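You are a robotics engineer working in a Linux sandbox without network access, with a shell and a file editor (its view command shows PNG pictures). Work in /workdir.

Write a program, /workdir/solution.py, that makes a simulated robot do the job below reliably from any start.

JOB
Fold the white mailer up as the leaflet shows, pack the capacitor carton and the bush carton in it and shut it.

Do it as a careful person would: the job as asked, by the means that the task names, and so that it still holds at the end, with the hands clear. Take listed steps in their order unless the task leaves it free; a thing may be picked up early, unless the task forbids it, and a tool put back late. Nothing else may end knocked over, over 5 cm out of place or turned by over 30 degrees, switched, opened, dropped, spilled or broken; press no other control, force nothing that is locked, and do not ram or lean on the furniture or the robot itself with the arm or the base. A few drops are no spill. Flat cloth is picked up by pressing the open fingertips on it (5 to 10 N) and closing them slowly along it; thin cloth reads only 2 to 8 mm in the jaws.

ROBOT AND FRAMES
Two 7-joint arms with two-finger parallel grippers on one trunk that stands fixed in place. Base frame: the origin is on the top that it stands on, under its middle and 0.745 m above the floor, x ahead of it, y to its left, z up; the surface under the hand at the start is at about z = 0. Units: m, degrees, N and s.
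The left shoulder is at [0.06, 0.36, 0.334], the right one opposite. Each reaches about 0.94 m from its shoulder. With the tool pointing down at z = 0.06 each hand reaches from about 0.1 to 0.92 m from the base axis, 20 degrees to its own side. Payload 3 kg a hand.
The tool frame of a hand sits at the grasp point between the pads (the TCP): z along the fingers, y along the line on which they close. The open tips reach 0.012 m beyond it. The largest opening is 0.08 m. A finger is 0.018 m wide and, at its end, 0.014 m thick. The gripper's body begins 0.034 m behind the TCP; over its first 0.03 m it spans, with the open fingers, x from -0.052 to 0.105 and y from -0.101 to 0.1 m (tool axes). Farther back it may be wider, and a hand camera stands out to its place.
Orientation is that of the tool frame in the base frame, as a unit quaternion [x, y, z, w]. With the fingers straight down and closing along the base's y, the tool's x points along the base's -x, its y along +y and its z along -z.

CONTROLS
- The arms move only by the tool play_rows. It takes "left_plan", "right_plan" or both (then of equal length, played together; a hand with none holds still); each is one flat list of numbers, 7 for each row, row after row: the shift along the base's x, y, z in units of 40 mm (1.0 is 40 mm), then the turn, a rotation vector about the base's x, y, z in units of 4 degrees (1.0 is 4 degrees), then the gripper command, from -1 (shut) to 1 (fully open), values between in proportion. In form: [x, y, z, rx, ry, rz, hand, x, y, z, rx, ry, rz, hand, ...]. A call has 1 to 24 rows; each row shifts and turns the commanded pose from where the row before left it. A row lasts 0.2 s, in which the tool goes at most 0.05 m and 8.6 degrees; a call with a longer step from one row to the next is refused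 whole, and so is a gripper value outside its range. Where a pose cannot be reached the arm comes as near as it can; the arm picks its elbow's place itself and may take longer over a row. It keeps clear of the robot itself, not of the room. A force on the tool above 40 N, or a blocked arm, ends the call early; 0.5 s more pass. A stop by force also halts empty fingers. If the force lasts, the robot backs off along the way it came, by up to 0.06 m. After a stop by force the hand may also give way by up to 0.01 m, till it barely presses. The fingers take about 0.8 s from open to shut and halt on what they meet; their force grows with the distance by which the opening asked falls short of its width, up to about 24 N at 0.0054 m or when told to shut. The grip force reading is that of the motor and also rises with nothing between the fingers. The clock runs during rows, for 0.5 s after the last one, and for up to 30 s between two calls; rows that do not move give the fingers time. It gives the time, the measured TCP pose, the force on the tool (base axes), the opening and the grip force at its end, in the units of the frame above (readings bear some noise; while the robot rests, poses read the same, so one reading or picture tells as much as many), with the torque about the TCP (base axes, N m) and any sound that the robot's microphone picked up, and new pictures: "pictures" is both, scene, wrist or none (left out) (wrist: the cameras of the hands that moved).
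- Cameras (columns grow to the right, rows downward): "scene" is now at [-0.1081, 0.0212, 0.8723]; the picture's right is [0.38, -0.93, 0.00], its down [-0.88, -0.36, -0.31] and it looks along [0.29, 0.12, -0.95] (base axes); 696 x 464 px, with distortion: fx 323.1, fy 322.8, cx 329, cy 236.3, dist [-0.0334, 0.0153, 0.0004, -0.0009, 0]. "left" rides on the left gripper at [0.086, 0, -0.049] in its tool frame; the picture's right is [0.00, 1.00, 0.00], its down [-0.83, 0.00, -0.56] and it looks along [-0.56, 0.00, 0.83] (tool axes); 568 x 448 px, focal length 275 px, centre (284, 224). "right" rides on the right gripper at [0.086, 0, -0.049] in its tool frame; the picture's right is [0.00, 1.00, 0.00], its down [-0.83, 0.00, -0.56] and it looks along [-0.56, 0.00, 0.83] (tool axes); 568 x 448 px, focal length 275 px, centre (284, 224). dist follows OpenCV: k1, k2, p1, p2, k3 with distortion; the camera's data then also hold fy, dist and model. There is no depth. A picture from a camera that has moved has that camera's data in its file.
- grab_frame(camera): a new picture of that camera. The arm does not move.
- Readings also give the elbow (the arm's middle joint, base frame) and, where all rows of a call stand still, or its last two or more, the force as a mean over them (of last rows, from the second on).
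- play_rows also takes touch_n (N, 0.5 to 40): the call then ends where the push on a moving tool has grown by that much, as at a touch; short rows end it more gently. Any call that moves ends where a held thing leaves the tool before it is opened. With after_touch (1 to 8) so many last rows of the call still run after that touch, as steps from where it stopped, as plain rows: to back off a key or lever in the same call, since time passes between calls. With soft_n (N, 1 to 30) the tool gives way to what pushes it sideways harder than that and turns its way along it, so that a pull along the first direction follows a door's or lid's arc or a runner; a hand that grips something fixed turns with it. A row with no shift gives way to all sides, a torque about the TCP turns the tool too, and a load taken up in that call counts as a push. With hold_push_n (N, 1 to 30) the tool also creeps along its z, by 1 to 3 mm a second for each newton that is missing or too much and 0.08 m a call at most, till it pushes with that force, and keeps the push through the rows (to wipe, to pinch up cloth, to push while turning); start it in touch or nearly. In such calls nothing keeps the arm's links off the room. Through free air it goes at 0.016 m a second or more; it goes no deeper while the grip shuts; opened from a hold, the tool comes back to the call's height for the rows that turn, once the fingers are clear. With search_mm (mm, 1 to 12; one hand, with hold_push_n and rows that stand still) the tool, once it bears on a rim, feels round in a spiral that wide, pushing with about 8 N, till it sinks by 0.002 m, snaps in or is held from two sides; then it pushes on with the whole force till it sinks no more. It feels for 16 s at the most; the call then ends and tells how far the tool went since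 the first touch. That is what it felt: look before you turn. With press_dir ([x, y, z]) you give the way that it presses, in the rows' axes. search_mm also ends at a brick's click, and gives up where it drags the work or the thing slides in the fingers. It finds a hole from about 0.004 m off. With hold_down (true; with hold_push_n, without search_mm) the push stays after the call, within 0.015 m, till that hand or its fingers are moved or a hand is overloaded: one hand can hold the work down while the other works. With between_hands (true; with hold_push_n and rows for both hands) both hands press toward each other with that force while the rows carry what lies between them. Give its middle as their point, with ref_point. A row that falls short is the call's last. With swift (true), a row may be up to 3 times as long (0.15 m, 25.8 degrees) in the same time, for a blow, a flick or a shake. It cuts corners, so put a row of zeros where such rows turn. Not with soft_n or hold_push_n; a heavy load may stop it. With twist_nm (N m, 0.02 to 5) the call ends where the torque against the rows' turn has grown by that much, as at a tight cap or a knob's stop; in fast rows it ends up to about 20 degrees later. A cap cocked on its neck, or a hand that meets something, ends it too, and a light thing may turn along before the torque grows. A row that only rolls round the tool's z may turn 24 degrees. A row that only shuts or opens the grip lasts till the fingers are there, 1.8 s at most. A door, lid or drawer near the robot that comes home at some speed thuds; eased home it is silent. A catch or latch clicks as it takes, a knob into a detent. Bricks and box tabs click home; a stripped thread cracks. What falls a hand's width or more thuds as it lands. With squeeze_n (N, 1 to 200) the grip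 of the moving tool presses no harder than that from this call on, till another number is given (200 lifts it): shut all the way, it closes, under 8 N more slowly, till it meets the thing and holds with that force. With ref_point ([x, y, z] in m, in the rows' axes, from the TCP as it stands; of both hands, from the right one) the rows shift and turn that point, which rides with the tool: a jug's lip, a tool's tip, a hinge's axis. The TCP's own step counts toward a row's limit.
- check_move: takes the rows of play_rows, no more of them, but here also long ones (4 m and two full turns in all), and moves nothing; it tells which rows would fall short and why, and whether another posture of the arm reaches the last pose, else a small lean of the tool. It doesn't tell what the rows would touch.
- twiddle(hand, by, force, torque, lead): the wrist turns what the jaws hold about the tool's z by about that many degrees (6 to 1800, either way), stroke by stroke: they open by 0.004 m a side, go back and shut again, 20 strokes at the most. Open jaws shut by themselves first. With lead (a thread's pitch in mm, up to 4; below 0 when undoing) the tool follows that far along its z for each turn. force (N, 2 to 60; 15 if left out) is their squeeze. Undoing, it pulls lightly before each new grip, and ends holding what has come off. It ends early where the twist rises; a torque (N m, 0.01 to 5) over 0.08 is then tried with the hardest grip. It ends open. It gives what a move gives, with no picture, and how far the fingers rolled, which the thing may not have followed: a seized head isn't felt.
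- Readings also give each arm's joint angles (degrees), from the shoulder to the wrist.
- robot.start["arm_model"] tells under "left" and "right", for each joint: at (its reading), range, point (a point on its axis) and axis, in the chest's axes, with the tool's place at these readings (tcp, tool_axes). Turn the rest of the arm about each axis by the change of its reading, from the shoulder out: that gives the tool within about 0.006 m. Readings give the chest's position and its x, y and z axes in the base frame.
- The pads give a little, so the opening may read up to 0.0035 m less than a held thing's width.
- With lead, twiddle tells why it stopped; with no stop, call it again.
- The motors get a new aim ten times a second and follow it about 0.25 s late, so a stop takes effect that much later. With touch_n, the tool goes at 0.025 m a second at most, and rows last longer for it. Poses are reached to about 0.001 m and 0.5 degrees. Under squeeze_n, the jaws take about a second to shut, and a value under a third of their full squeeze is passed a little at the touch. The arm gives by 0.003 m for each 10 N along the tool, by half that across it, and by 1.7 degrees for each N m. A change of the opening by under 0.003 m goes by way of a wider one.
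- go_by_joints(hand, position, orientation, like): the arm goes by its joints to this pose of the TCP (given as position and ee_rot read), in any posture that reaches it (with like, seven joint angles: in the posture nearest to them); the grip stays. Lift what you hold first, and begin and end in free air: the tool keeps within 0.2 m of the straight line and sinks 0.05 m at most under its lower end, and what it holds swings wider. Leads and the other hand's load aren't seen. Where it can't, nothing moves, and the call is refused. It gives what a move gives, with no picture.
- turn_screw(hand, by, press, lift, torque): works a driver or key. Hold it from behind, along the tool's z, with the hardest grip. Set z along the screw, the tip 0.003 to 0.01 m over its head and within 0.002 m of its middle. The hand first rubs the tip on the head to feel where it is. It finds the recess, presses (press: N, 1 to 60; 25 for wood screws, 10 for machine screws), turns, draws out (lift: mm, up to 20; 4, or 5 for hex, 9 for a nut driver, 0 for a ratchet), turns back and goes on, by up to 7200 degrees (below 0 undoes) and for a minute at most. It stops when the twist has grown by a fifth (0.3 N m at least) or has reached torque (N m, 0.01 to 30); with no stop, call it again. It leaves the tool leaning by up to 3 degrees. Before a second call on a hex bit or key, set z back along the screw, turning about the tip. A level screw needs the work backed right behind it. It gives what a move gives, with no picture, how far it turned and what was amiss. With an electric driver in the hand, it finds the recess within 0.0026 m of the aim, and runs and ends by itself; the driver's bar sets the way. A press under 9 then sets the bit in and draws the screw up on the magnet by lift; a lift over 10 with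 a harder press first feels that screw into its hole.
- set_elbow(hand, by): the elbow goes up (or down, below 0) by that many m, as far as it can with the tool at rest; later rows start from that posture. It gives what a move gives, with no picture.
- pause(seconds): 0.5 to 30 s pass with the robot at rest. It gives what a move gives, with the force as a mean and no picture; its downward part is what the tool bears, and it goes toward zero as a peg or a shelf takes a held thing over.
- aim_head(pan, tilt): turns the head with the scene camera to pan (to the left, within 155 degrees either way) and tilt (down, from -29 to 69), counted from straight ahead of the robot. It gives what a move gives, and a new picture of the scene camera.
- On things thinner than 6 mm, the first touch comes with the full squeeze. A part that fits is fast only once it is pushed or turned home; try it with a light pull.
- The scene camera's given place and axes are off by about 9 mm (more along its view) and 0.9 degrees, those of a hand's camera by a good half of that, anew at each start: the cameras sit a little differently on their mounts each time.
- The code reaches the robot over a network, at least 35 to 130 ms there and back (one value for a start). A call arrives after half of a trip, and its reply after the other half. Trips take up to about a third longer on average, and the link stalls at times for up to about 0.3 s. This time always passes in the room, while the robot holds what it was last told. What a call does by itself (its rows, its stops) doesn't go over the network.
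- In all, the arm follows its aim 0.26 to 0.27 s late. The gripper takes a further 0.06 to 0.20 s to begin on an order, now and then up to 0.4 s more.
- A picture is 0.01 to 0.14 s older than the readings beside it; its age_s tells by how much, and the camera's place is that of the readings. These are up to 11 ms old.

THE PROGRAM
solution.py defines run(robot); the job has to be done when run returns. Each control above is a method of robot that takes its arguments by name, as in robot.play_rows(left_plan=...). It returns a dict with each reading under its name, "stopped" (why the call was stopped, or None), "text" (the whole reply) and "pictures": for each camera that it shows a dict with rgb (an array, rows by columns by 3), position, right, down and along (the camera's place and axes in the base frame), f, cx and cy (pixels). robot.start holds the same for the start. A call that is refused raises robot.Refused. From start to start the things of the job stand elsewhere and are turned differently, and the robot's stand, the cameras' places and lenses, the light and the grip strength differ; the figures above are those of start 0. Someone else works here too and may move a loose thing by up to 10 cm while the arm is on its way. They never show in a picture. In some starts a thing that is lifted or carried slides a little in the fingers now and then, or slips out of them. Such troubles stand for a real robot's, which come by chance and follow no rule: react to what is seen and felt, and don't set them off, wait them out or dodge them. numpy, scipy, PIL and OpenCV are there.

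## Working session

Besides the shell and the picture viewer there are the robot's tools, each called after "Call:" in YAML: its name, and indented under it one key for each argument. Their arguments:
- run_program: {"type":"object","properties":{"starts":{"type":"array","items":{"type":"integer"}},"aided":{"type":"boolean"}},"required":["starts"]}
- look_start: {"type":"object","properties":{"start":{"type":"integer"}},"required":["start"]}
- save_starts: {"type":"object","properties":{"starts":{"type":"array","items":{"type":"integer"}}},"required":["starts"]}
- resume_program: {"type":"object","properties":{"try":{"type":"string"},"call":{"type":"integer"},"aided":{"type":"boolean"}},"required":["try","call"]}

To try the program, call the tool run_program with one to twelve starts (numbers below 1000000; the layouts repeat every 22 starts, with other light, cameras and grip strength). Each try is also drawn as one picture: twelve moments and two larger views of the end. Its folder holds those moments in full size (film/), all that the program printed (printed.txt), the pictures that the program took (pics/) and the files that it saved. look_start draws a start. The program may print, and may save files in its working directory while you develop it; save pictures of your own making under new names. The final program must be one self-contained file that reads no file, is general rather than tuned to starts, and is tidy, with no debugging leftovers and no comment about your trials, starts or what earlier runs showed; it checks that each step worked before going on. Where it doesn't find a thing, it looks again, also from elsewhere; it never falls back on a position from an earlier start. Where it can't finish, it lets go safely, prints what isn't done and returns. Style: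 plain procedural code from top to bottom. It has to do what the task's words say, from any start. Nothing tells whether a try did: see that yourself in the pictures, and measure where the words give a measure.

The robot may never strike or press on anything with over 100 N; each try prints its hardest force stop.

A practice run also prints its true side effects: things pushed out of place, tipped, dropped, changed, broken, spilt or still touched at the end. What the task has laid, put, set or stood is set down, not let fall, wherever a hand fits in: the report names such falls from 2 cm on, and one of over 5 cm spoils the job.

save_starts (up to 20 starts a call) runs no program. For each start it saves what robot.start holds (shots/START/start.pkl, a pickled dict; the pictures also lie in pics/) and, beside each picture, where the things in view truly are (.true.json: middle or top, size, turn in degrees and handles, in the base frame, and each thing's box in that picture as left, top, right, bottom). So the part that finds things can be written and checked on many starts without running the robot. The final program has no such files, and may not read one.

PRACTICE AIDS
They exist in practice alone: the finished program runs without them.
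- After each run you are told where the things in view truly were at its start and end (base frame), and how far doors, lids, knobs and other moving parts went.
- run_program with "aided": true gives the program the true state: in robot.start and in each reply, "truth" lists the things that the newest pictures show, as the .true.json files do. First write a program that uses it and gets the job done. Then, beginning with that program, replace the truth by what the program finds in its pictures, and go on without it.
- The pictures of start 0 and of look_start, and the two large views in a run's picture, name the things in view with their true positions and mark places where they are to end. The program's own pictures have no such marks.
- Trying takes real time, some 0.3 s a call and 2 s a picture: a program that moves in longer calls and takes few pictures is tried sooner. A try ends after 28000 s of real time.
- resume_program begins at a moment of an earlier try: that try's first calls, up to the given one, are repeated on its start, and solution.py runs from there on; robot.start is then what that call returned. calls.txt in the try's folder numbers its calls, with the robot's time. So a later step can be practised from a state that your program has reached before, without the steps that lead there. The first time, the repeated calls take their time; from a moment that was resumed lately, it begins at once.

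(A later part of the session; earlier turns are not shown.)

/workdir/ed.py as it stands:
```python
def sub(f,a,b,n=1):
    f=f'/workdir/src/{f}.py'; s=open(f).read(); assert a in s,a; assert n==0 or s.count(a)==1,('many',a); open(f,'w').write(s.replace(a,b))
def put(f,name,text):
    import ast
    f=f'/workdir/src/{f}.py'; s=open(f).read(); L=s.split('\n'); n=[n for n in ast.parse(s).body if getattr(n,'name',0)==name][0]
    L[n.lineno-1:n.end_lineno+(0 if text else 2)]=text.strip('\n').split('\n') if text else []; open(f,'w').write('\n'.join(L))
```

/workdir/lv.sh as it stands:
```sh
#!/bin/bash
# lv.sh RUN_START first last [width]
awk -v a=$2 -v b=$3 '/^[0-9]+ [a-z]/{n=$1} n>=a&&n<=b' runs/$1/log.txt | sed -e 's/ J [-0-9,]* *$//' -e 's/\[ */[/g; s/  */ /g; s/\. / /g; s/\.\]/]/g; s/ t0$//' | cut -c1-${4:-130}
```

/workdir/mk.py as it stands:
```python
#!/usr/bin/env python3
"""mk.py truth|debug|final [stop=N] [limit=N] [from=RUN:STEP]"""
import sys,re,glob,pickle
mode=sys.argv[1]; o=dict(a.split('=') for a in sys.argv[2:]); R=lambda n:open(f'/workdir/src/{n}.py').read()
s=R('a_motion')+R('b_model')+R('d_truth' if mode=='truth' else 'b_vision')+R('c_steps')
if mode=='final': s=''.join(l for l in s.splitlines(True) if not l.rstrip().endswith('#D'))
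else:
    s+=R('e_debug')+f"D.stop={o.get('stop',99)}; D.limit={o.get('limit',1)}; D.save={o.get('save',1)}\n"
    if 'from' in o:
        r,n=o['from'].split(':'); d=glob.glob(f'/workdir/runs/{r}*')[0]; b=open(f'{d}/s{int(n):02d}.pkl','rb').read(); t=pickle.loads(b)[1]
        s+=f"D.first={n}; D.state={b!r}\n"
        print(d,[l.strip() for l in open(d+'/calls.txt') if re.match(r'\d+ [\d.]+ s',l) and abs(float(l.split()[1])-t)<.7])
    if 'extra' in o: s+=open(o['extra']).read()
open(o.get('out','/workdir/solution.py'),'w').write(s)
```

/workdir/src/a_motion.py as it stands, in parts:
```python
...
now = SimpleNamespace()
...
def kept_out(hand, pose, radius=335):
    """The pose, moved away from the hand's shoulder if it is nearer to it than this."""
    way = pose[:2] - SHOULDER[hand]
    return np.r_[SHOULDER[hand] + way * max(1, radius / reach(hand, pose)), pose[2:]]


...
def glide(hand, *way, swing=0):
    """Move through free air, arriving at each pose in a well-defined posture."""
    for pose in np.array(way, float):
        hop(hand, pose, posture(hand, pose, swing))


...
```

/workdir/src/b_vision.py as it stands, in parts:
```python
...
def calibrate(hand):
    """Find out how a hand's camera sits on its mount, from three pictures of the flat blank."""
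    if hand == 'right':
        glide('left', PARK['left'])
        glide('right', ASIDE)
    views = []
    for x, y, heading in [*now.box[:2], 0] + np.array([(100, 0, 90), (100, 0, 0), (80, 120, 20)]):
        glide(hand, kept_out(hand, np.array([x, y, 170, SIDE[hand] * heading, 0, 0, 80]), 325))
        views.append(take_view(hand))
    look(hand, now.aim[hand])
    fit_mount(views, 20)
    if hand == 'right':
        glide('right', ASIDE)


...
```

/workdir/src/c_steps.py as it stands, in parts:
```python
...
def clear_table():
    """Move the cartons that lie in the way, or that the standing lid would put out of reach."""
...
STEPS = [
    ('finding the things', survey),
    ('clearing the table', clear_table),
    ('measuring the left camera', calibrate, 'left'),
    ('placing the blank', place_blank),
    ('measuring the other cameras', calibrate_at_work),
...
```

Call:
run_program:
  starts: [69,85,60,71,70]
  aided: true

```text
start 69: the program ran to its end; ended at 164 s after 155 calls; force stops 0; side effects: none; picture: runs/133_start69/film.png
truly, at the start (base frame, m): white mailer middle [0.186, -0.076, 0.002], turned 162.0 degrees; capacitor carton middle [0.096, 0.127, 0.009], turned 58.0 degrees; white mailer inside top [0.185, -0.08, 0.003], turned 162.0 degrees; bush carton middle [0.183, 0.126, 0.009], turned 136.0 degrees; mailer leaflet middle [0.519, -0.118, 0.133], turned -93.0 degrees; green shorts middle [0.601, 0.265, 0.031], its own corners (two of the hem, then the upper outer ends) [[0.638, 0.234, 0.001], [0.675, 0.331, 0.002], [0.484, 0.33, 0.002], [0.559, 0.211, 0.002]], the middle of its top edge [0.5, 0.178, 0.001], 22% lying open; white mailer left inner wall middle [0.361, -0.132, 0.002], turned to 0.0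 degrees (shut 90.0, open 0.0); yellow t-shirt middle [0.311, 0.308, 0.032], its own corners (two of the hem, then the upper outer ends) [[0.29, 0.365, 0.001], [0.337, 0.315, 0.001], [0.301, 0.202, 0.004], [0.275, 0.28, 0.001]], the middle of its top edge [0.278, 0.293, 0.059], 18% lying open; white mailer left wall top middle [0.33, -0.122, 0.002], turned to 0.0 degrees (shut 90.0, open 0.0); white mailer left outer wall middle [0.299, -0.112, 0.002], turned to -0.0 degrees (shut 90.0, open 0.0); white mailer left back ear middle [0.265, -0.186, 0.002], turned to 0.0 degrees (shut 90.0, open 0.0); white mailer left lid wing middle [0.231, -0.261, 0.002], turned to 0.0 degrees (shut 90.0, open 0.0); white mailer left front ear middle [0.314, -0.032, 0.002], turned to -0.0 degrees (shut 90.0, open 0.0); switch base leaflet middle [0.578, 0.662, 0.468], turned -90.0 degrees
truly, at the end (base frame, m): white mailer middle [0.186, -0.076, 0.002], turned 162.0 degrees; capacitor carton middle [0.096, 0.127, 0.009], turned 58.0 degrees; white mailer inside top [0.185, -0.08, 0.003], turned 162.0 degrees; bush carton middle [0.183, 0.126, 0.009], turned 136.0 degrees; white mailer left wall top middle [0.33, -0.122, 0.002], turned to 0.0 degrees (shut 90.0, open 0.0); white mailer left inner wall middle [0.361, -0.132, 0.002], turned to 0.0 degrees (shut 90.0, open 0.0); mailer leaflet middle [0.519, -0.118, 0.133], turned -93.0 degrees; white mailer left outer wall middle [0.299, -0.112, 0.002], turned to -0.0 degrees (shut 90.0, open 0.0); white mailer left back ear middle [0.265, -0.186, 0.002], turned to 0.0 degrees (shut 90.0, open 0.0); white mailer left front ear middle [0.314, -0.032, 0.002], turned to -0.0 degrees (shut 90.0, open 0.0); white mailer left lid wing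 middle [0.231, -0.261, 0.002], turned to 0.0 degrees (shut 90.0, open 0.0); white mailer back wall middle [0.162, -0.155, 0.002], turned to -0.0 degrees (shut 90.0, open 0.0); white mailer front wall middle [0.211, 0.001, 0.002], turned to 0.0 degrees (shut 90.0, open 0.0); white mailer lid middle [0.138, -0.231, 0.002], turned to -0.0 degrees (shut 90.0, open 0.0); white mailer tuck flap middle [0.115, -0.305, 0.002], turned to -0.0 degrees (shut 90.0, open 0.0); white mailer right back ear middle [0.059, -0.121, 0.002], turned to 0.0 degrees (shut 90.0, open 0.0)
truly, parts that move: white mailer left inner wall turns from 90 (shut) to 0 (open) degrees: 0 at the start, 0 to 0 on the way, 0 at the end; white mailer left wall top turns from 90 (shut) to 0 (open) degrees: 0 at the start, 0 to 0 on the way, 0 at the end; white mailer left outer wall turns from 90 (shut) to 0 (open) degrees: -0 at the start, -0 to -0 on the way, -0 at the end; white mailer left back ear turns from 90 (shut) to 0 (open) degrees: 0 at the start, 0 to 0 on the way, 0 at the end; white mailer left lid wing turns from 90 (shut) to 0 (open) degrees: 0 at the start, 0 to 0 on the way, 0 at the end; white mailer left front ear turns from 90 (shut) to 0 (open) degrees: -0 at the start, -0 to -0 on the way, -0 at the end; white mailer front wall turns from 90 (shut) to 0 (open) degrees: 0 at the start, 0 to 0 on the way, 0 at the end; white mailer right front ear turns from 90 (shut) to 0 (open) degrees: -0 at the start, -0 to -0 on the way, -0 at the end
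While clearing the table: the right hand finds no way
While clearing the table: the right hand finds no way
While clearing the table: the right hand finds no way
While clearing the table: the right hand finds no way
While clearing the table: the right hand finds no way
While clearing the table: the right hand finds no way
While clearing the table: the right hand finds no way
While clearing the table: the right hand finds no way
Not done: clearing the table, measuring the left camera, placing the blank, measuring the other cameras, raising the front wall, creasing the back wall, raising

start 85: the program ran to its end; ended at 146 s after 155 calls; force stops 0; side effects: none; picture: runs/133_start85/film.png
truly, at the start (base frame, m): white mailer middle [0.183, -0.098, 0.002], turned 132.0 degrees; capacitor carton middle [0.038, 0.157, 0.009], turned -174.0 degrees; white mailer inside top [0.18, -0.101, 0.003], turned 132.0 degrees; bush carton middle [0.143, 0.163, 0.009], turned 113.0 degrees; mailer leaflet middle [0.501, -0.195, 0.133], turned -78.0 degrees; green shorts middle [0.601, 0.264, 0.031], its own corners (two of the hem, then the upper outer ends) [[0.638, 0.233, 0.001], [0.675, 0.33, 0.002], [0.484, 0.33, 0.002], [0.559, 0.211, 0.002]], the middle of its top edge [0.5, 0.178, 0.001], 22% lying open; yellow t-shirt middle [0.311, 0.308, 0.032], its own corners (two of the hem, then the upper outer ends) [[0.29, 0.365, 0.001], [0.337, 0.315, 0.001], [0.301, 0.202, 0.004], [0.275, 0.28, 0.001]], the middle of its top edge [0.278, 0.293, 0.059], 18% lying open; white mailer left front ear middle [0.315, -0.125, 0.002], turned to -0.0 degrees (shut 90.0, open 0.0); white mailer left inner wall middle [0.305, -0.235, 0.002], turned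 to 0.0 degrees (shut 90.0, open 0.0); white mailer left wall top middle [0.284, -0.211, 0.002], turned to 0.0 degrees (shut 90.0, open 0.0); switch base leaflet middle [0.579, 0.662, 0.468], turned -90.0 degrees; white mailer left outer wall middle [0.262, -0.186, 0.002], turned to -0.0 degrees (shut 90.0, open 0.0)
truly, at the end (base frame, m): white mailer middle [0.183, -0.098, 0.002], turned 132.0 degrees; capacitor carton middle [0.038, 0.157, 0.009], turned -174.0 degrees; white mailer inside top [0.18, -0.101, 0.003], turned 132.0 degrees; bush carton middle [0.143, 0.163, 0.009], turned 113.0 degrees; mailer leaflet middle [0.501, -0.195, 0.133], turned -78.0 degrees; white mailer left front ear middle [0.315, -0.125, 0.002], turned to -0.0 degrees (shut 90.0, open 0.0); white mailer left wall top middle [0.284, -0.211, 0.002], turned to 0.0 degrees (shut 90.0, open 0.0); white mailer left outer wall middle [0.262, -0.186, 0.002], turned to -0.0 degrees (shut 90.0, open 0.0); white mailer left inner wall middle [0.305, -0.235, 0.002], turned to 0.0 degrees (shut 90.0, open 0.0); white mailer front wall middle [0.244, -0.044, 0.002], turned to 0.0 degrees (shut 90.0, open 0.0); white mailer left back ear middle [0.195, -0.232, 0.002], turned to 0.0 degrees (shut 90.0, open 0.0); white mailer back wall middle [0.122, -0.153, 0.002], turned to -0.0 degrees (shut 90.0, open 0.0); white mailer left lid wing middle [0.127, -0.28, 0.002], turned to 0.0 degrees (shut 90.0, open 0.0); white mailer right front ear middle [0.171, 0.036, 0.002], turned to -0.0 degrees (shut 90.0, open 0.0); white mailer right outer wall middle [0.104, -0.01, 0.002], turned to -0.0 degrees (shut 90.0, open 0.0); white mailer lid middle [0.062, -0.207, 0.002], turned to -0.0 degrees (shut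 90.0, open 0.0)
truly, parts that move: white mailer left front ear turns from 90 (shut) to 0 (open) degrees: -0 at the start, -0 to -0 on the way, -0 at the end; white mailer left inner wall turns from 90 (shut) to 0 (open) degrees: 0 at the start, 0 to 0 on the way, 0 at the end; white mailer left wall top turns from 90 (shut) to 0 (open) degrees: 0 at the start, 0 to 0 on the way, 0 at the end; white mailer left outer wall turns from 90 (shut) to 0 (open) degrees: -0 at the start, -0 to -0 on the way, -0 at the end; white mailer left back ear turns from 90 (shut) to 0 (open) degrees: 0 at the start, 0 to 0 on the way, 0 at the end; white mailer right front ear turns from 90 (shut) to 0 (open) degrees: -0 at the start, -0 to -0 on the way, -0 at the end; white mailer front wall turns from 90 (shut) to 0 (open) degrees: 0 at the start, 0 to 0 on the way, 0 at the end; white mailer right outer wall turns from 90 (shut) to 0 (open) degrees: -0 at the start, -0 to -0 on the way, -0 at the end
While clearing the table: the right hand finds no way
While clearing the table: the right hand finds no way
While clearing the table: the right hand finds no way
While clearing the table: the right hand finds no way
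While clearing the table: the right hand finds no way
While clearing the table: the right hand finds no way
While clearing the table: the right hand finds no way
While clearing the table: the right hand finds no way
Not done: clearing the table, measuring the left camera, placing the blank, measuring the other cameras, raising the front wall, creasing the back wall, raising

start 60: the program ran to its end; ended at 155 s after 151 calls; force stops 0; side effects: none; picture: runs/133_start60/film.png
truly, at the start (base frame, m): white mailer middle [0.184, -0.014, 0.002], turned -166.0 degrees; capacitor carton middle [0.056, 0.179, 0.009], turned 145.0 degrees; white mailer inside top [0.185, -0.018, 0.003], turned -166.0 degrees; bush carton middle [0.14, 0.196, 0.009], turned 85.0 degrees; mailer leaflet middle [0.496, -0.129, 0.133], turned -96.0 degrees; yellow t-shirt middle [0.311, 0.308, 0.032], its own corners (two of the hem, then the upper outer ends) [[0.29, 0.365, 0.001], [0.337, 0.315, 0.001], [0.301, 0.202, 0.004], [0.275, 0.28, 0.001]], the middle of its top edge [0.278, 0.293, 0.059], 18% lying open; green shorts middle [0.601, 0.265, 0.031], its own corners (two of the hem, then the upper outer ends) [[0.638, 0.234, 0.001], [0.675, 0.331, 0.002], [0.484, 0.33, 0.002], [0.559, 0.211, 0.002]], the middle of its top edge [0.5, 0.178, 0.001], 22% lying open; white mailer left inner wall middle [0.361, 0.029, 0.002], turned to 0.0 degrees (shut 90.0, open 0.0); switch base leaflet middle [0.578, 0.662, 0.468], turned -90.0 degrees; white mailer left wall top middle [0.33, 0.022, 0.002], turned to 0.0 degrees (shut 90.0, open 0.0); white mailer left outer wall middle [0.298, 0.014, 0.002], turned to -0.0 degrees (shut 90.0, open 0.0); white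 mailer left back ear middle [0.308, -0.067, 0.002], turned to 0.0 degrees (shut 90.0, open 0.0); white mailer left front ear middle [0.269, 0.09, 0.002], turned to -0.0 degrees (shut 90.0, open 0.0); white mailer left lid wing middle [0.318, -0.149, 0.002], turned to 0.0 degrees (shut 90.0, open 0.0)
truly, at the end (base frame, m): white mailer middle [0.184, -0.014, 0.002], turned -166.0 degrees; capacitor carton middle [0.056, 0.179, 0.009], turned 145.0 degrees; white mailer inside top [0.185, -0.018, 0.003], turned -166.0 degrees; bush carton middle [0.14, 0.196, 0.009], turned 85.0 degrees; mailer leaflet middle [0.496, -0.129, 0.133], turned -96.0 degrees; white mailer left lid wing middle [0.318, -0.149, 0.002], turned to 0.0 degrees (shut 90.0, open 0.0); white mailer left back ear middle [0.308, -0.067, 0.002], turned to 0.0 degrees (shut 90.0, open 0.0); white mailer lid middle [0.222, -0.172, 0.002], turned to -0.0 degrees (shut 90.0, open 0.0); white mailer tuck flap middle [0.241, -0.247, 0.002], turned to -0.0 degrees (shut 90.0, open 0.0); white mailer back wall middle [0.203, -0.094, 0.002], turned to -0.0 degrees (shut 90.0, open 0.0); white mailer left outer wall middle [0.298, 0.014, 0.002], turned to -0.0 degrees (shut 90.0, open 0.0); white mailer left wall top middle [0.33, 0.022, 0.002], turned to 0.0 degrees (shut 90.0, open 0.0); white mailer left inner wall middle [0.361, 0.029, 0.002], turned to 0.0 degrees (shut 90.0, open 0.0); white mailer right lid wing middle [0.127, -0.196, 0.002], turned to 0.0 degrees (shut 90.0, open 0.0); white mailer right back ear middle [0.098, -0.118, 0.002], turned to 0.0 degrees (shut 90.0, open 0.0); white mailer left front ear middle [0.269, 0.09, 0.002], turned to -0.0 degrees (shut 90.0, open 0.0)
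truly, parts that move: white mailer left inner wall turns from 90 (shut) to 0 (open) degrees: 0 at the start, 0 to 0 on the way, 0 at the end; white mailer left wall top turns from 90 (shut) to 0 (open) degrees: 0 at the start, 0 to 0 on the way, 0 at the end; white mailer left outer wall turns from 90 (shut) to 0 (open) degrees: -0 at the start, -0 to -0 on the way, -0 at the end; white mailer left back ear turns from 90 (shut) to 0 (open) degrees: 0 at the start, 0 to 0 on the way, 0 at the end; white mailer left front ear turns from 90 (shut) to 0 (open) degrees: -0 at the start, -0 to -0 on the way, -0 at the end; white mailer left lid wing turns from 90 (shut) to 0 (open) degrees: 0 at the start, 0 to 0 on the way, 0 at the end; white mailer lid turns from 90 (shut) to 0 (open) degrees: -0 at the start, -0 to -0 on the way, -0 at the end; white mailer tuck flap turns from 90 (shut) to 0 (open) degrees: -0 at the start, -0 to -0 on the way, -0 at the end
While clearing the table: the right hand finds no way
While clearing the table: the right hand finds no way
While clearing the table: the right hand finds no way
While clearing the table: the right hand finds no way
While clearing the table: the right hand finds no way
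While clearing the table: the right hand finds no way
While clearing the table: the right hand finds no way
While clearing the table: the right hand finds no way
Not done: clearing the table, measuring the left camera, placing the blank, measuring the other cameras, raising the front wall, creasing the back wall, raising

start 71: the program ran to its end; ended at 152 s after 149 calls; force stops 0; side effects: none; picture: runs/133_start71/film.png
truly, at the start (base frame, m): white mailer middle [0.169, -0.024, 0.002], turned 159.0 degrees; capacitor carton middle [0.013, 0.199, 0.009], turned -82.0 degrees; white mailer inside top [0.168, -0.028, 0.003], turned 159.0 degrees; bush carton middle [0.138, 0.209, 0.009], turned 47.0 degrees; mailer leaflet middle [0.483, -0.14, 0.133], turned -103.0 degrees; yellow t-shirt middle [0.311, 0.308, 0.032], its own corners (two of the hem, then the upper outer ends) [[0.29, 0.365, 0.001], [0.337, 0.315, 0.001], [0.301, 0.202, 0.004], [0.275, 0.28, 0.001]], the middle of its top edge [0.278, 0.293, 0.059], 18% lying open; green shorts middle [0.601, 0.265, 0.031], its own corners (two of the hem, then the upper outer ends) [[0.638, 0.234, 0.001], [0.675, 0.331, 0.002], [0.484, 0.33, 0.002], [0.559, 0.211, 0.002]], the middle of its top edge [0.5, 0.178, 0.001], 22% lying open; white mailer left inner wall middle [0.341, -0.089, 0.002], turned to 0.0 degrees (shut 90.0, open 0.0); white mailer left wall top middle [0.31, -0.077, 0.002], turned to 0.0 degrees (shut 90.0, open 0.0); white mailer left front ear middle [0.299, 0.013, 0.002], turned to -0.0 degrees (shut 90.0, open 0.0); white mailer left outer wall middle [0.28, -0.066, 0.002], turned to -0.0 degrees (shut 90.0, open 0.0)
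truly, at the end (base frame, m): white mailer middle [0.169, -0.024, 0.002], turned 159.0 degrees; capacitor carton middle [0.013, 0.199, 0.009], turned -82.0 degrees; white mailer inside top [0.168, -0.028, 0.003], turned 159.0 degrees; bush carton middle [0.138, 0.209, 0.009], turned 47.0 degrees; mailer leaflet middle [0.483, -0.14, 0.133], turned -103.0 degrees; white mailer left inner wall middle [0.341, -0.089, 0.002], turned to 0.0 degrees (shut 90.0, open 0.0); white mailer left wall top middle [0.31, -0.077, 0.002], turned to 0.0 degrees (shut 90.0, open 0.0); white mailer left back ear middle [0.242, -0.137, 0.002], turned to 0.0 degrees (shut 90.0, open 0.0); white mailer left outer wall middle [0.28, -0.066, 0.002], turned to -0.0 degrees (shut 90.0, open 0.0); white mailer left lid wing middle [0.204, -0.211, 0.002], turned to 0.0 degrees (shut 90.0, open 0.0); white mailer left front ear middle [0.299, 0.013, 0.002], turned to -0.0 degrees (shut 90.0, open 0.0); white mailer back wall middle [0.14, -0.101, 0.002], turned to -0.0 degrees (shut 90.0, open 0.0); white mailer lid middle [0.112, -0.176, 0.002], turned to -0.0 degrees (shut 90.0, open 0.0); white mailer front wall middle [0.198, 0.053, 0.002], turned to 0.0 degrees (shut 90.0, open 0.0); white mailer tuck flap middle [0.085, -0.247, 0.002], turned to -0.0 degrees (shut 90.0, open 0.0); white mailer right front ear middle [0.097, 0.09, 0.002], turned to -0.0 degrees (shut 90.0, open 0.0)
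truly, parts that move: white mailer left inner wall turns from 90 (shut) to 0 (open) degrees: 0 at the start, 0 to 0 on the way, 0 at the end; white mailer left wall top turns from 90 (shut) to 0 (open) degrees: 0 at the start, 0 to 0 on the way, 0 at the end; white mailer left front ear turns from 90 (shut) to 0 (open) degrees: -0 at the start, -0 to -0 on the way, -0 at the end; white mailer left outer wall turns from 90 (shut) to 0 (open) degrees: -0 at the start, -0 to -0 on the way, -0 at the end; white mailer left back ear turns from 90 (shut) to 0 (open) degrees: 0 at the start, 0 to 0 on the way, 0 at the end; white mailer left lid wing turns from 90 (shut) to 0 (open) degrees: 0 at the start, 0 to 0 on the way, 0 at the end; white mailer front wall turns from 90 (shut) to 0 (open) degrees: 0 at the start, 0 to 0 on the way, 0 at the end; white mailer right front ear turns from 90 (shut) to 0 (open) degrees: -0 at the start, -0 to -0 on the way, -0 at the end
While clearing the table: the right hand finds no way
While clearing the table: the right hand finds no way
While clearing the table: the right hand finds no way
While clearing the table: the right hand finds no way
While clearing the table: the right hand finds no way
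While clearing the table: the right hand finds no way
While clearing the table: the right hand finds no way
While clearing the table: the right hand finds no way
Not done: clearing the table, measuring the left camera, placing the blank, measuring the other cameras, raising the front wall, creasing the back wall, raising

start 70: the program ran to its end; ended at 148 s after 153 calls; force stops 0; side effects: none; picture: runs/133_start70/film.png
truly, at the start (base frame, m): white mailer middle [0.132, -0.086, 0.002], turned -89.0 degrees; capacitor carton middle [0.167, 0.244, 0.009], turned -69.0 degrees; white mailer inside top [0.136, -0.086, 0.003], turned -89.0 degrees; bush carton middle [0.21, 0.151, 0.009], turned -71.0 degrees; mailer leaflet middle [0.519, -0.132, 0.133], turned -108.0 degrees; green shorts middle [0.601, 0.264, 0.031], its own corners (two of the hem, then the upper outer ends) [[0.638, 0.233, 0.001], [0.675, 0.33, 0.002], [0.484, 0.33, 0.002], [0.559, 0.211, 0.002]], the middle of its top edge [0.5, 0.178, 0.001], 22% lying open; yellow t-shirt middle [0.311, 0.308, 0.032], its own corners (two of the hem, then the upper outer ends) [[0.29, 0.365, 0.001], [0.337, 0.315, 0.001], [0.301, 0.202, 0.004], [0.275, 0.28, 0.001]], the middle of its top edge [0.278, 0.293, 0.059], 18% lying open; white mailer tuck flap middle [0.371, -0.081, 0.002], turned to -0.0 degrees (shut 90.0, open 0.0); white mailer lid middle [0.294, -0.083, 0.002], turned to -0.0 degrees (shut 90.0, open 0.0); white mailer right lid wing middle [0.297, -0.181, 0.002], turned to 0.0 degrees (shut 90.0, open 0.0); white mailer left lid wing middle [0.292, 0.016, 0.002], turned to 0.0 degrees (shut 90.0, open 0.0); white mailer back wall middle [0.214, -0.084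, 0.002], turned to -0.0 degrees (shut 90.0, open 0.0); switch base leaflet middle [0.579, 0.662, 0.468], turned -90.0 degrees; white mailer right back ear middle [0.215, -0.192, 0.002], turned to 0.0 degrees (shut 90.0, open 0.0)
truly, at the end (base frame, m): white mailer middle [0.132, -0.086, 0.002], turned -89.0 degrees; capacitor carton middle [0.167, 0.244, 0.009], turned -69.0 degrees; white mailer inside top [0.136, -0.086, 0.003], turned -89.0 degrees; bush carton middle [0.21, 0.151, 0.009], turned -71.0 degrees; mailer leaflet middle [0.519, -0.132, 0.133], turned -108.0 degrees; white mailer right lid wing middle [0.297, -0.181, 0.002], turned to 0.0 degrees (shut 90.0, open 0.0); white mailer tuck flap middle [0.371, -0.081, 0.002], turned to -0.0 degrees (shut 90.0, open 0.0); white mailer lid middle [0.294, -0.083, 0.002], turned to -0.0 degrees (shut 90.0, open 0.0); white mailer right back ear middle [0.215, -0.192, 0.002], turned to 0.0 degrees (shut 90.0, open 0.0); white mailer back wall middle [0.214, -0.084, 0.002], turned to -0.0 degrees (shut 90.0, open 0.0); white mailer left lid wing middle [0.292, 0.016, 0.002], turned to 0.0 degrees (shut 90.0, open 0.0); white mailer right outer wall middle [0.134, -0.204, 0.002], turned to -0.0 degrees (shut 90.0, open 0.0); white mailer left back ear middle [0.21, 0.023, 0.002], turned to 0.0 degrees (shut 90.0, open 0.0); white mailer right wall top middle [0.135, -0.237, 0.002], turned to 0.0 degrees (shut 90.0, open 0.0); white mailer right inner wall middle [0.136, -0.27, 0.002], turned to 0.0 degrees (shut 90.0, open 0.0); white mailer left inner wall middle [0.127, 0.097, 0.002], turned to 0.0 degrees (shut 90.0, open 0.0)
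truly, parts that move: white mailer tuck flap turns from 90 (shut) to 0 (open) degrees: -0 at the start, -0 to -0 on the way, -0 at the end; white mailer lid turns from 90 (shut) to 0 (open) degrees: -0 at the start, -0 to -0 on the way, -0 at the end; white mailer right lid wing turns from 90 (shut) to 0 (open) degrees: 0 at the start, 0 to 0 on the way, 0 at the end; white mailer left lid wing turns from 90 (shut) to 0 (open) degrees: 0 at the start, 0 to 0 on the way, 0 at the end; white mailer back wall turns from 90 (shut) to 0 (open) degrees: -0 at the start, -0 to -0 on the way, -0 at the end; white mailer right back ear turns from 90 (shut) to 0 (open) degrees: 0 at the start, 0 to 0 on the way, 0 at the end; white mailer right inner wall turns from 90 (shut) to 0 (open) degrees: 0 at the start, 0 to 0 on the way, 0 at the end; white mailer left back ear turns from 90 (shut) to 0 (open) degrees: 0 at the start, 0 to 0 on the way, 0 at the end
While clearing the table: the right hand finds no way
While clearing the table: the right hand finds no way
While clearing the table: the right hand finds no way
While clearing the table: the right hand finds no way
While clearing the table: the right hand finds no way
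While clearing the table: the right hand finds no way
While clearing the table: the right hand finds no way
While clearing the table: the right hand finds no way
Not done: clearing the table, measuring the left camera, placing the blank, measuring the other cameras, raising the front wall, creasing the back wall, raising
```

```bash
cd /workdir && cp dev/solution_131_final.py solution.py; sed -n 5,16p runs/133_start85/log.txt | cut -c1-220; grep -h -A1 "^CHECK" runs/133_start85/texts.txt | head -3 | cut -c1-400; grep -h "mount right" runs/133_*/log.txt runs/130_start60/log.txt | cut -c1-60
```

```text
1 clearing the table t 15.6 box [174.8 -87.9  41.3]
   hop refused right [255.  32. 170. -20.   0.   0.  80.] [ 64.  -4.   0. 149.  -0.  35. -96.] it found no way there; nothing moved
While clearing the table: the right hand finds no way
  TROUBLE l 179,113,330 F 1,-0,0 w80  @183,-98,42 t0 J 54,-47,0,158,0,69,-51 
  TROUBLE r 108,-15,170 F 1,-0,0 w80  @183,-98,42 t0 J 57,-12,1,157,0,34,-112 
1 clearing the table t 32.7 box [174.8 -87.9  41.3]
   hop refused right [255.  32. 170. -20.   0.   0.  80.] [ 64.  -4.   0. 149.  -0.  35. -96.] it found no way there; nothing moved
While clearing the table: the right hand finds no way
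  TROUBLE l 179,113,330 F 1,-1,0 w80  @183,-98,42 t0 J 54,-47,0,158,0,69,-51 
  TROUBLE r 107,-14,170 F -0,1,-0 w80  @183,-98,42 t0 J 58,-12,1,157,0,34,-112 
1 clearing the table t 48.6 box [174.8 -87.9  41.3]
   hop refused right [255.  32. 170. -20.   0.   0.  80.] [ 64.  -4.   0. 149.  -0.  35. -96.] it found no way there; nothing moved
CHECK [255.  32. 170. -20.   0.   0.  80.] right hand would fall short: row 1 (row 1: the arm would meet the other arm; short by 0.015 m and 3.0 degrees; no clear posture reaches the last pose from here; it does with the tool turned by [14.0, -5.0, 0.0] degrees about the base axes)
====
--
   mount right [-0.1 -2.4  9.5  0.1 -0.1  0.3] [np.float64(0
```

```bash
cd /workdir && cat > /tmp/p.py <<'EOF'
from ed import *
sub('b_vision',"""        glide(hand, kept_out(hand, np.array([x, y, 170""","""        if hand == 'right':
            y = min(y, -5)      # clear of the parked left hand
        glide(hand, kept_out(hand, np.array([x, y, 170""")
EOF
PYTHONPATH=. python3 /tmp/p.py
cat >> /tmp/x.py <<'EOF'
def _clear():
    if now.box[1] < -190: calibrate('right')
    clear_table()
STEPS[1] = ('clearing the table', _clear)
EOF
./mk.py debug stop=5 limit=3 extra=/tmp/x.py save=0
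```

```text
(no output)
```

Call:
run_program:
  starts: [69,85,60,75]
  aided: true

```text
start 69: the program ran to its end; ended at 402 s after 291 calls; force stops 3, the hardest at 40 N; side effects: none; picture: runs/134_start69/film.png
truly, at the start (base frame, m): white mailer middle [0.186, -0.076, 0.002], turned 162.0 degrees; capacitor carton middle [0.096, 0.127, 0.009], turned 58.0 degrees; white mailer inside top [0.185, -0.08, 0.003], turned 162.0 degrees; bush carton middle [0.183, 0.126, 0.009], turned 136.0 degrees; mailer leaflet middle [0.519, -0.118, 0.133], turned -93.0 degrees; green shorts middle [0.601, 0.265, 0.031], its own corners (two of the hem, then the upper outer ends) [[0.638, 0.234, 0.001], [0.675, 0.331, 0.002], [0.484, 0.33, 0.002], [0.559, 0.211, 0.002]], the middle of its top edge [0.5, 0.178, 0.001], 22% lying open; white mailer left inner wall middle [0.361, -0.132, 0.002], turned to 0.0 degrees (shut 90.0, open 0.0); yellow t-shirt middle [0.311, 0.308, 0.032], its own corners (two of the hem, then the upper outer ends) [[0.29, 0.365, 0.001], [0.337, 0.315, 0.001], [0.301, 0.202, 0.004], [0.275, 0.28, 0.001]], the middle of its top edge [0.278, 0.293, 0.059], 18% lying open; white mailer left wall top middle [0.33, -0.122, 0.002], turned to 0.0 degrees (shut 90.0, open 0.0); white mailer left outer wall middle [0.299, -0.112, 0.002], turned to -0.0 degrees (shut 90.0, open 0.0); white mailer left back ear middle [0.265, -0.186, 0.002], turned to 0.0 degrees (shut 90.0, open 0.0); white mailer left lid wing middle [0.231, -0.261, 0.002], turned to 0.0 degrees (shut 90.0, open 0.0); white mailer left front ear middle [0.314, -0.032, 0.002], turned to -0.0 degrees (shut 90.0, open 0.0); switch base leaflet middle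 [0.578, 0.662, 0.468], turned -90.0 degrees
truly, at the end (base frame, m): white mailer middle [0.184, -0.112, 0.002], turned 90.0 degrees; white mailer inside top [0.18, -0.112, 0.003], turned 90.0 degrees; bush carton middle [0.286, -0.609, 0.009], turned 42.0 degrees; mailer leaflet middle [0.519, -0.118, 0.133], turned -93.0 degrees; white mailer left front ear middle [0.264, -0.22, 0.002], turned to 0.0 degrees (shut 90.0, open 0.0); white mailer left inner wall middle [0.184, -0.295, 0.002], turned to -0.0 degrees (shut 90.0, open 0.0); white mailer left wall top middle [0.184, -0.263, 0.002], turned to 0.0 degrees (shut 90.0, open 0.0); white mailer left outer wall middle [0.184, -0.23, 0.002], turned to 0.0 degrees (shut 90.0, open 0.0); white mailer front wall middle [0.265, -0.112, 0.002], turned to 0.3 degrees (shut 90.0, open 0.0); white mailer right inner wall middle [0.184, 0.071, 0.002], turned to -0.0 degrees (shut 90.0, open 0.0); white mailer right wall top middle [0.184, 0.039, 0.002], turned to 0.0 degrees (shut 90.0, open 0.0); white mailer right outer wall middle [0.184, 0.006, 0.002], turned to 0.3 degrees (shut 90.0, open 0.0); white mailer right front ear middle [0.264, -0.004, 0.002], turned to 0.4 degrees (shut 90.0, open 0.0); yellow t-shirt middle [0.311, 0.308, 0.032], its own corners (two of the hem, then the upper outer ends) [[0.29, 0.365, 0.001], [0.337, 0.315, 0.001], [0.301, 0.202, 0.004], [0.275, 0.28, 0.001]], the middle of its top edge [0.278, 0.293, 0.059], 18% lying open; white mailer right back ear middle [0.103, -0.004, 0.002], turned to 0.3 degrees (shut 90.0, open 0.0); white mailer left back ear middle [0.103, -0.22, 0.002], turned to 0.1 degrees (shut 90.0, open 0.0)
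truly, parts that move: white mailer left inner wall turns from 90 (shut) to 0 (open) degrees: 0 at the start, 0 to 0 on the way, -0 at the end; white mailer left wall top turns from 90 (shut) to 0 (open) degrees: 0 at the start, 0 to 0 on the way, 0 at the end; white mailer left outer wall turns from 90 (shut) to 0 (open) degrees: -0 at the start, -0 to 0.1 on the way, 0 at the end; white mailer left back ear turns from 90 (shut) to 0 (open) degrees: 0 at the start, 0 to 0.1 on the way, 0.1 at the end; white mailer left lid wing turns from 90 (shut) to 0 (open) degrees: 0 at the start, 0 to 0.2 on the way, 0.2 at the end; white mailer left front ear turns from 90 (shut) to 0 (open) degrees: -0 at the start, -0 to -0 on the way, 0 at the end; white mailer front wall turns from 90 (shut) to 0 (open) degrees: 0 at the start, 0 to 0.3 on the way, 0.3 at the end; white mailer right front ear turns from 90 (shut) to 0 (open) degrees: -0 at the start, -0 to 0.4 on the way, 0.4 at the end
While clearing the table: stopped in row 4 (right hand): the held thing left the tool; the commanded pose is now the measured one
While placing the blank: the blank is out of reach

start 85: the program ran to its end; ended at 171 s after 151 calls; force stops 0; side effects: none; picture: runs/134_start85/film.png
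truly, at the start (base frame, m): white mailer middle [0.183, -0.098, 0.002], turned 132.0 degrees; capacitor carton middle [0.038, 0.157, 0.009], turned -174.0 degrees; white mailer inside top [0.18, -0.101, 0.003], turned 132.0 degrees; bush carton middle [0.143, 0.163, 0.009], turned 113.0 degrees; mailer leaflet middle [0.501, -0.195, 0.133], turned -78.0 degrees; green shorts middle [0.601, 0.264, 0.031], its own corners (two of the hem, then the upper outer ends) [[0.638, 0.233, 0.001], [0.675, 0.33, 0.002], [0.484, 0.33, 0.002], [0.559, 0.211, 0.002]], the middle of its top edge [0.5, 0.178, 0.001], 22% lying open; yellow t-shirt middle [0.311, 0.308, 0.032], its own corners (two of the hem, then the upper outer ends) [[0.29, 0.365, 0.001], [0.337, 0.315, 0.001], [0.301, 0.202, 0.004], [0.275, 0.28, 0.001]], the middle of its top edge [0.278, 0.293, 0.059], 18% lying open; white mailer left front ear middle [0.315, -0.125, 0.002], turned to -0.0 degrees (shut 90.0, open 0.0); white mailer left inner wall middle [0.305, -0.235, 0.002], turned to 0.0 degrees (shut 90.0, open 0.0); white mailer left wall top middle [0.284, -0.211, 0.002], turned to 0.0 degrees (shut 90.0, open 0.0); switch base leaflet middle [0.579, 0.662, 0.468], turned -90.0 degrees; white mailer left outer wall middle [0.262, -0.186, 0.002], turned to -0.0 degrees (shut 90.0, open 0.0)
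truly, at the end (base frame, m): white mailer middle [0.186, -0.113, 0.002], turned 90.0 degrees; white mailer inside top [0.182, -0.113, 0.003], turned 90.0 degrees; bush carton middle [0.286, -0.61, 0.009], turned 39.0 degrees; mailer leaflet middle [0.501, -0.195, 0.133], turned -78.0 degrees; white mailer left front ear middle [0.267, -0.22, 0.002], turned to 0.0 degrees (shut 90.0, open 0.0); white mailer left inner wall middle [0.186, -0.296, 0.002], turned to -0.0 degrees (shut 90.0, open 0.0); white mailer left wall top middle [0.186, -0.263, 0.002], turned to -0.0 degrees (shut 90.0, open 0.0); white mailer left outer wall middle [0.186, -0.231, 0.002], turned to 0.0 degrees (shut 90.0, open 0.0); white mailer front wall middle [0.268, -0.112, 0.002], turned to 0.1 degrees (shut 90.0, open 0.0); white mailer right inner wall middle [0.186, 0.071, 0.002], turned to -0.0 degrees (shut 90.0, open 0.0); white mailer right wall top middle [0.186, 0.038, 0.002], turned to -0.0 degrees (shut 90.0, open 0.0); white mailer right outer wall middle [0.186, 0.005, 0.002], turned to 0.1 degrees (shut 90.0, open 0.0); white mailer right front ear middle [0.266, -0.004, 0.002], turned to 0.2 degrees (shut 90.0, open 0.0); yellow t-shirt middle [0.311, 0.308, 0.032], its own corners (two of the hem, then the upper outer ends) [[0.29, 0.365, 0.001], [0.337, 0.315, 0.001], [0.301, 0.202, 0.004], [0.275, 0.28, 0.001]], the middle of its top edge [0.278, 0.293, 0.059], 18% lying open; white mailer right back ear middle [0.105, -0.005, 0.002], turned to 0.1 degrees (shut 90.0, open 0.0); white mailer left back ear middle [0.106, -0.221, 0.002], turned to 0.1 degrees (shut 90.0, open 0.0)
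truly, parts that move: white mailer left front ear turns from 90 (shut) to 0 (open) degrees: -0 at the start, -0 to -0 on the way, 0 at the end; white mailer left inner wall turns from 90 (shut) to 0 (open) degrees: 0 at the start, 0 to 0 on the way, -0 at the end; white mailer left wall top turns from 90 (shut) to 0 (open) degrees: 0 at the start, 0 to 0 on the way, -0 at the end; white mailer left outer wall turns from 90 (shut) to 0 (open) degrees: -0 at the start, -0 to -0 on the way, 0 at the end; white mailer left back ear turns from 90 (shut) to 0 (open) degrees: 0 at the start, 0 to 0.1 on the way, 0.1 at the end; white mailer right front ear turns from 90 (shut) to 0 (open) degrees: -0 at the start, -0 to 0.2 on the way, 0.2 at the end; white mailer front wall turns from 90 (shut) to 0 (open) degrees: 0 at the start, 0 to 0.1 on the way, 0.1 at the end; white mailer right outer wall turns from 90 (shut) to 0 (open) degrees: -0 at the start, -0 to 0.1 on the way, 0.1 at the end

start 60: the program ran to its end; ended at 324 s after 240 calls; force stops 3, the hardest at 40 N; side effects: none; picture: runs/134_start60/film.png
truly, at the start (base frame, m): white mailer middle [0.184, -0.014, 0.002], turned -166.0 degrees; capacitor carton middle [0.056, 0.179, 0.009], turned 145.0 degrees; white mailer inside top [0.185, -0.018, 0.003], turned -166.0 degrees; bush carton middle [0.14, 0.196, 0.009], turned 85.0 degrees; mailer leaflet middle [0.496, -0.129, 0.133], turned -96.0 degrees; yellow t-shirt middle [0.311, 0.308, 0.032], its own corners (two of the hem, then the upper outer ends) [[0.29, 0.365, 0.001], [0.337, 0.315, 0.001], [0.301, 0.202, 0.004], [0.275, 0.28, 0.001]], the middle of its top edge [0.278, 0.293, 0.059], 18% lying open;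 green shorts middle [0.601, 0.265, 0.031], its own corners (two of the hem, then the upper outer ends) [[0.638, 0.234, 0.001], [0.675, 0.331, 0.002], [0.484, 0.33, 0.002], [0.559, 0.211, 0.002]], the middle of its top edge [0.5, 0.178, 0.001], 22% lying open; white mailer left inner wall middle [0.361, 0.029, 0.002], turned to 0.0 degrees (shut 90.0, open 0.0); switch base leaflet middle [0.578, 0.662, 0.468], turned -90.0 degrees; white mailer left wall top middle [0.33, 0.022, 0.002], turned to 0.0 degrees (shut 90.0, open 0.0); white mailer left outer wall middle [0.298, 0.014, 0.002], turned to -0.0 degrees (shut 90.0, open 0.0); white mailer left back ear middle [0.308, -0.067, 0.002], turned to 0.0 degrees (shut 90.0, open 0.0); white mailer left front ear middle [0.269, 0.09, 0.002], turned to -0.0 degrees (shut 90.0, open 0.0); white mailer left lid wing middle [0.318, -0.149, 0.002], turned to 0.0 degrees (shut 90.0, open 0.0)
truly, at the end (base frame, m): white mailer middle [0.186, -0.112, 0.002], turned 91.0 degrees; white mailer inside top [0.182, -0.112, 0.003], turned 91.0 degrees; bush carton middle [0.286, -0.608, 0.009], turned 43.0 degrees; mailer leaflet middle [0.498, -0.13, 0.133], turned -95.0 degrees; white mailer left front ear middle [0.268, -0.219, 0.002], turned to 0.1 degrees (shut 90.0, open 0.0); white mailer left inner wall middle [0.188, -0.295, 0.002], turned to -0.0 degrees (shut 90.0, open 0.0); white mailer left wall top middle [0.188, -0.263, 0.002], turned to -0.0 degrees (shut 90.0, open 0.0); white mailer left outer wall middle [0.187, -0.23, 0.002], turned to 0.0 degrees (shut 90.0, open 0.0); white mailer front wall middle [0.268, -0.111, 0.002], turned to 0.3 degrees (shut 90.0, open 0.0); white mailer right inner wall middle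 [0.184, 0.071, 0.002], turned to 0.0 degrees (shut 90.0, open 0.0); white mailer right wall top middle [0.185, 0.039, 0.002], turned to 0.0 degrees (shut 90.0, open 0.0); white mailer right outer wall middle [0.185, 0.006, 0.002], turned to 0.4 degrees (shut 90.0, open 0.0); white mailer right front ear middle [0.266, -0.003, 0.002], turned to 0.4 degrees (shut 90.0, open 0.0); yellow t-shirt middle [0.311, 0.308, 0.032], its own corners (two of the hem, then the upper outer ends) [[0.29, 0.365, 0.001], [0.337, 0.315, 0.001], [0.301, 0.202, 0.004], [0.275, 0.28, 0.001]], the middle of its top edge [0.278, 0.293, 0.059], 18% lying open; white mailer right back ear middle [0.104, -0.005, 0.002], turned to 0.4 degrees (shut 90.0, open 0.0); white mailer left back ear middle [0.107, -0.221, 0.002], turned to 0.2 degrees (shut 90.0, open 0.0)
truly, parts that move: white mailer left inner wall turns from 90 (shut) to 0 (open) degrees: 0 at the start, 0 to 0 on the way, -0 at the end; white mailer left wall top turns from 90 (shut) to 0 (open) degrees: 0 at the start, 0 to 0 on the way, -0 at the end; white mailer left outer wall turns from 90 (shut) to 0 (open) degrees: -0 at the start, -0.1 to 0.2 on the way, 0 at the end; white mailer left back ear turns from 90 (shut) to 0 (open) degrees: 0 at the start, 0 to 0.2 on the way, 0.2 at the end; white mailer left front ear turns from 90 (shut) to 0 (open) degrees: -0 at the start, -0 to 0.1 on the way, 0.1 at the end; white mailer left lid wing turns from 90 (shut) to 0 (open) degrees: 0 at the start, 0 to 0.1 on the way, 0.1 at the end; white mailer lid turns from 90 (shut) to 0 (open) degrees: -0 at the start, -0 to 0.2 on the way, 0 at the end; white mailer tuck flap turns from 90 (shut) to 0 (open) degrees: -0 at the start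, -0 to -0 on the way, -0 at the end

start 75: the program ran to its end; ended at 131 s after 142 calls; force stops 0; side effects: none; picture: runs/134_start75/film.png
truly, at the start (base frame, m): white mailer middle [0.198, -0.287, 0.002], turned 93.0 degrees; capacitor carton middle [0.329, -0.519, 0.009], turned 109.0 degrees; white mailer inside top [0.194, -0.287, 0.003], turned 93.0 degrees; bush carton middle [0.195, -0.678, 0.009], turned -143.0 degrees; yellow t-shirt middle [0.039, -0.658, 0.032], its own corners (two of the hem, then the upper outer ends) [[0.06, -0.715, 0.001], [0.013, -0.665, 0.001], [0.049, -0.552, 0.004], [0.075, -0.63, 0.001]], the middle of its top edge [0.072, -0.643, 0.059], 18% lying open; switch base leaflet middle [-0.229, -1.012, 0.468], turned 90.0 degrees; white mailer right front ear middle [0.273, -0.176, 0.002], turned to -0.0 degrees (shut 90.0, open 0.0)
truly, at the end (base frame, m): white mailer middle [0.185, -0.112, 0.002], turned 90.0 degrees; capacitor carton middle [0.329, -0.519, 0.009], turned 109.0 degrees; white mailer inside top [0.181, -0.112, 0.003], turned 90.0 degrees; white mailer left front ear middle [0.265, -0.22, 0.002], turned to 0.1 degrees (shut 90.0, open 0.0); white mailer left inner wall middle [0.185, -0.295, 0.002], turned to 0.0 degrees (shut 90.0, open 0.0); white mailer left wall top middle [0.185, -0.263, 0.002], turned to -0.0 degrees (shut 90.0, open 0.0); white mailer left outer wall middle [0.185, -0.23, 0.002], turned to 0.0 degrees (shut 90.0, open 0.0); white mailer front wall middle [0.267, -0.112, 0.002], turned to 0.1 degrees (shut 90.0, open 0.0); white mailer right inner wall middle [0.185, 0.071, 0.002], turned to 0.0 degrees (shut 90.0, open 0.0); white mailer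 right wall top middle [0.185, 0.039, 0.002], turned to 0.0 degrees (shut 90.0, open 0.0); white mailer right outer wall middle [0.185, 0.006, 0.002], turned to 0.1 degrees (shut 90.0, open 0.0); white mailer right front ear middle [0.266, -0.004, 0.002], turned to 0.2 degrees (shut 90.0, open 0.0); white mailer right back ear middle [0.104, -0.004, 0.002], turned to 0.2 degrees (shut 90.0, open 0.0); white mailer left back ear middle [0.104, -0.22, 0.002], turned to 0.1 degrees (shut 90.0, open 0.0); white mailer right lid wing middle [0.022, -0.013, 0.002], turned to 0.1 degrees (shut 90.0, open 0.0); white mailer back wall middle [0.103, -0.112, 0.002], turned to -0.0 degrees (shut 90.0, open 0.0)
truly, parts that move: white mailer right front ear turns from 90 (shut) to 0 (open) degrees: -0 at the start, -0 to 0.2 on the way, 0.2 at the end; white mailer left inner wall turns from 90 (shut) to 0 (open) degrees: 0 at the start, 0 to 0 on the way, 0 at the end; white mailer left wall top turns from 90 (shut) to 0 (open) degrees: 0 at the start, 0 to 0 on the way, -0 at the end; white mailer left outer wall turns from 90 (shut) to 0 (open) degrees: -0 at the start, -0 to 0.1 on the way, 0 at the end; white mailer left front ear turns from 90 (shut) to 0 (open) degrees: -0 at the start, -0 to 0.1 on the way, 0.1 at the end; white mailer left back ear turns from 90 (shut) to 0 (open) degrees: 0 at the start, 0 to 0.1 on the way, 0.1 at the end; white mailer front wall turns from 90 (shut) to 0 (open) degrees: 0 at the start, 0 to 0.2 on the way, 0.1 at the end; white mailer right inner wall turns from 90 (shut) to 0 (open) degrees: 0 at the start, 0 to 0 on the way, 0 at the end
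```

```bash
cd /workdir && cp dev/solution_131_final.py solution.py; for s in 69 85 60 75; do echo == $s; grep -h "mount right" runs/134_start$s/log.txt | sed 's/np.float64//g'| cut -c1-100; ./lv.sh 134_start$s 1 1 | grep "capa\|bush" | sed 's/.* e //' | tr '\n' ' '; echo; grep -h "PROBE" runs/134_start$s/log.txt | cut -c1-110; done; ./lv.sh 134_start69 3 3 90 | tail -14
```

```text
== 69
   mount right [-2.2 -5.1 -3.3  0.5 -0.3  0.3] [(0.87), (0.85), (0.88)]
   mount right [-3.3 -5.7 -3.   0.4 -0.1  0.2] [(0.88), (0.87), (0.84)]
[0 -1 0] [0 -2 0] [1 0 -2] [1 -1 0] [-1 0 2] [0 -2 2] [1 -1 2] 
PROBE 0.8 stop at 6 [103. -65.   6.] stopped in row 6 (left hand): the force on the tool passed its limit a
PROBE 1.8 ok [ 1.  1. -0.  3.  0. -1. -0.  0.  4.  0.] 31.0
PROBE 0.8 stop at 0 [104. -60.   6.] stopped in row 5 (left hand): the force on the tool passed its limit a
PROBE 1.8 ok [-0.  1. -1.  0. -1. -0. -0.  1. -0.  0.] 31.3
== 85
   mount right [-1.3 -6.5  2.5  0.3  0.1  0.1] [(0.9), (0.87), (0.86)]
   mount right [-1.8 -6.9  2.3  0.2  0.2 -0. ] [(0.87), (0.88), (0.85)]
[0 0 3] [0 0 -1] [0 -1 -1] [2 0 2] [-1 -1 0] [-1 -1 1] 
== 60
   mount right [ 0.9 -1.9  9.1  0.1 -0.2  0.1] [(0.87), (0.92), (0.9)]
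   mount right [-0.2 -2.7  9.6  0.  -0.1  0.3] [(0.89), (0.88), (0.87)]
[1 -1 -1] [1 -1 1] [1 -1 1] [2 -1 1] [1 -1 -1] [1 -1 1] 
PROBE 0.8 stop at 0 [  99. -116.    6.] stopped in row 9 (left hand): the force on the tool passed its limit a
PROBE 1.8 ok [-0. -0.  0. -1.  0. -1.  0. -0. -0.  0.] 31.2
PROBE 0.8 stop at 2 [ 98. -98.   6.] stopped in row 4 (left hand): the force on the tool passed its limit a
PROBE 1.8 stop at 6 [ 98. -77.   6.] stopped in row 2 (left hand): the force on the tool passed its limit a
== 75
   mount right [ 1.1 -5.9  8.3  0.  -0.2 -0.9] [(0.9), (0.83), (0.78)]
   mount right [ 0.7 -5.9  8.5  0.1 -0.  -1.1] [(0.91), (0.89), (0.88)]

 slot (35, 1, 1) 8 8 [189.5 -50 72.3]
 v29l m0.81/299 e[-1.1 0.4 0.1] p1
 !! ['stopped in row 1 (left hand): the force on the tool passed its limit at 40 N (the re
 v30l m0.86/680 e[1.5 -0.1 0.2] p1
 slot None 0 8 [191.5 -49.1 72.2]
While placing the blank: the blank is out of reach
 TROUBLE l 51,-66,130 F -0,-1,-0 w80 @190,-49,72
 TROUBLE r -278,-413,450 F -1,0,-0 w80 @190,-49,72
3 placing the blank t 346.3 box [191.5 -49.1 72.2]
 v31l m0.86/670 e[1.3 -0.2 0.2] p1
 slot (35, 1, 1) 8 8 [191.3 -49.2 72.2]
 v32l m0.83/305 e[-1.2 0.5 0.1] p1
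 slot l -2,89,6 F -0,0,3 w31 @191,-50,72
 v33l m0.89/611 e[0.9 0.3 0.1] p1
```

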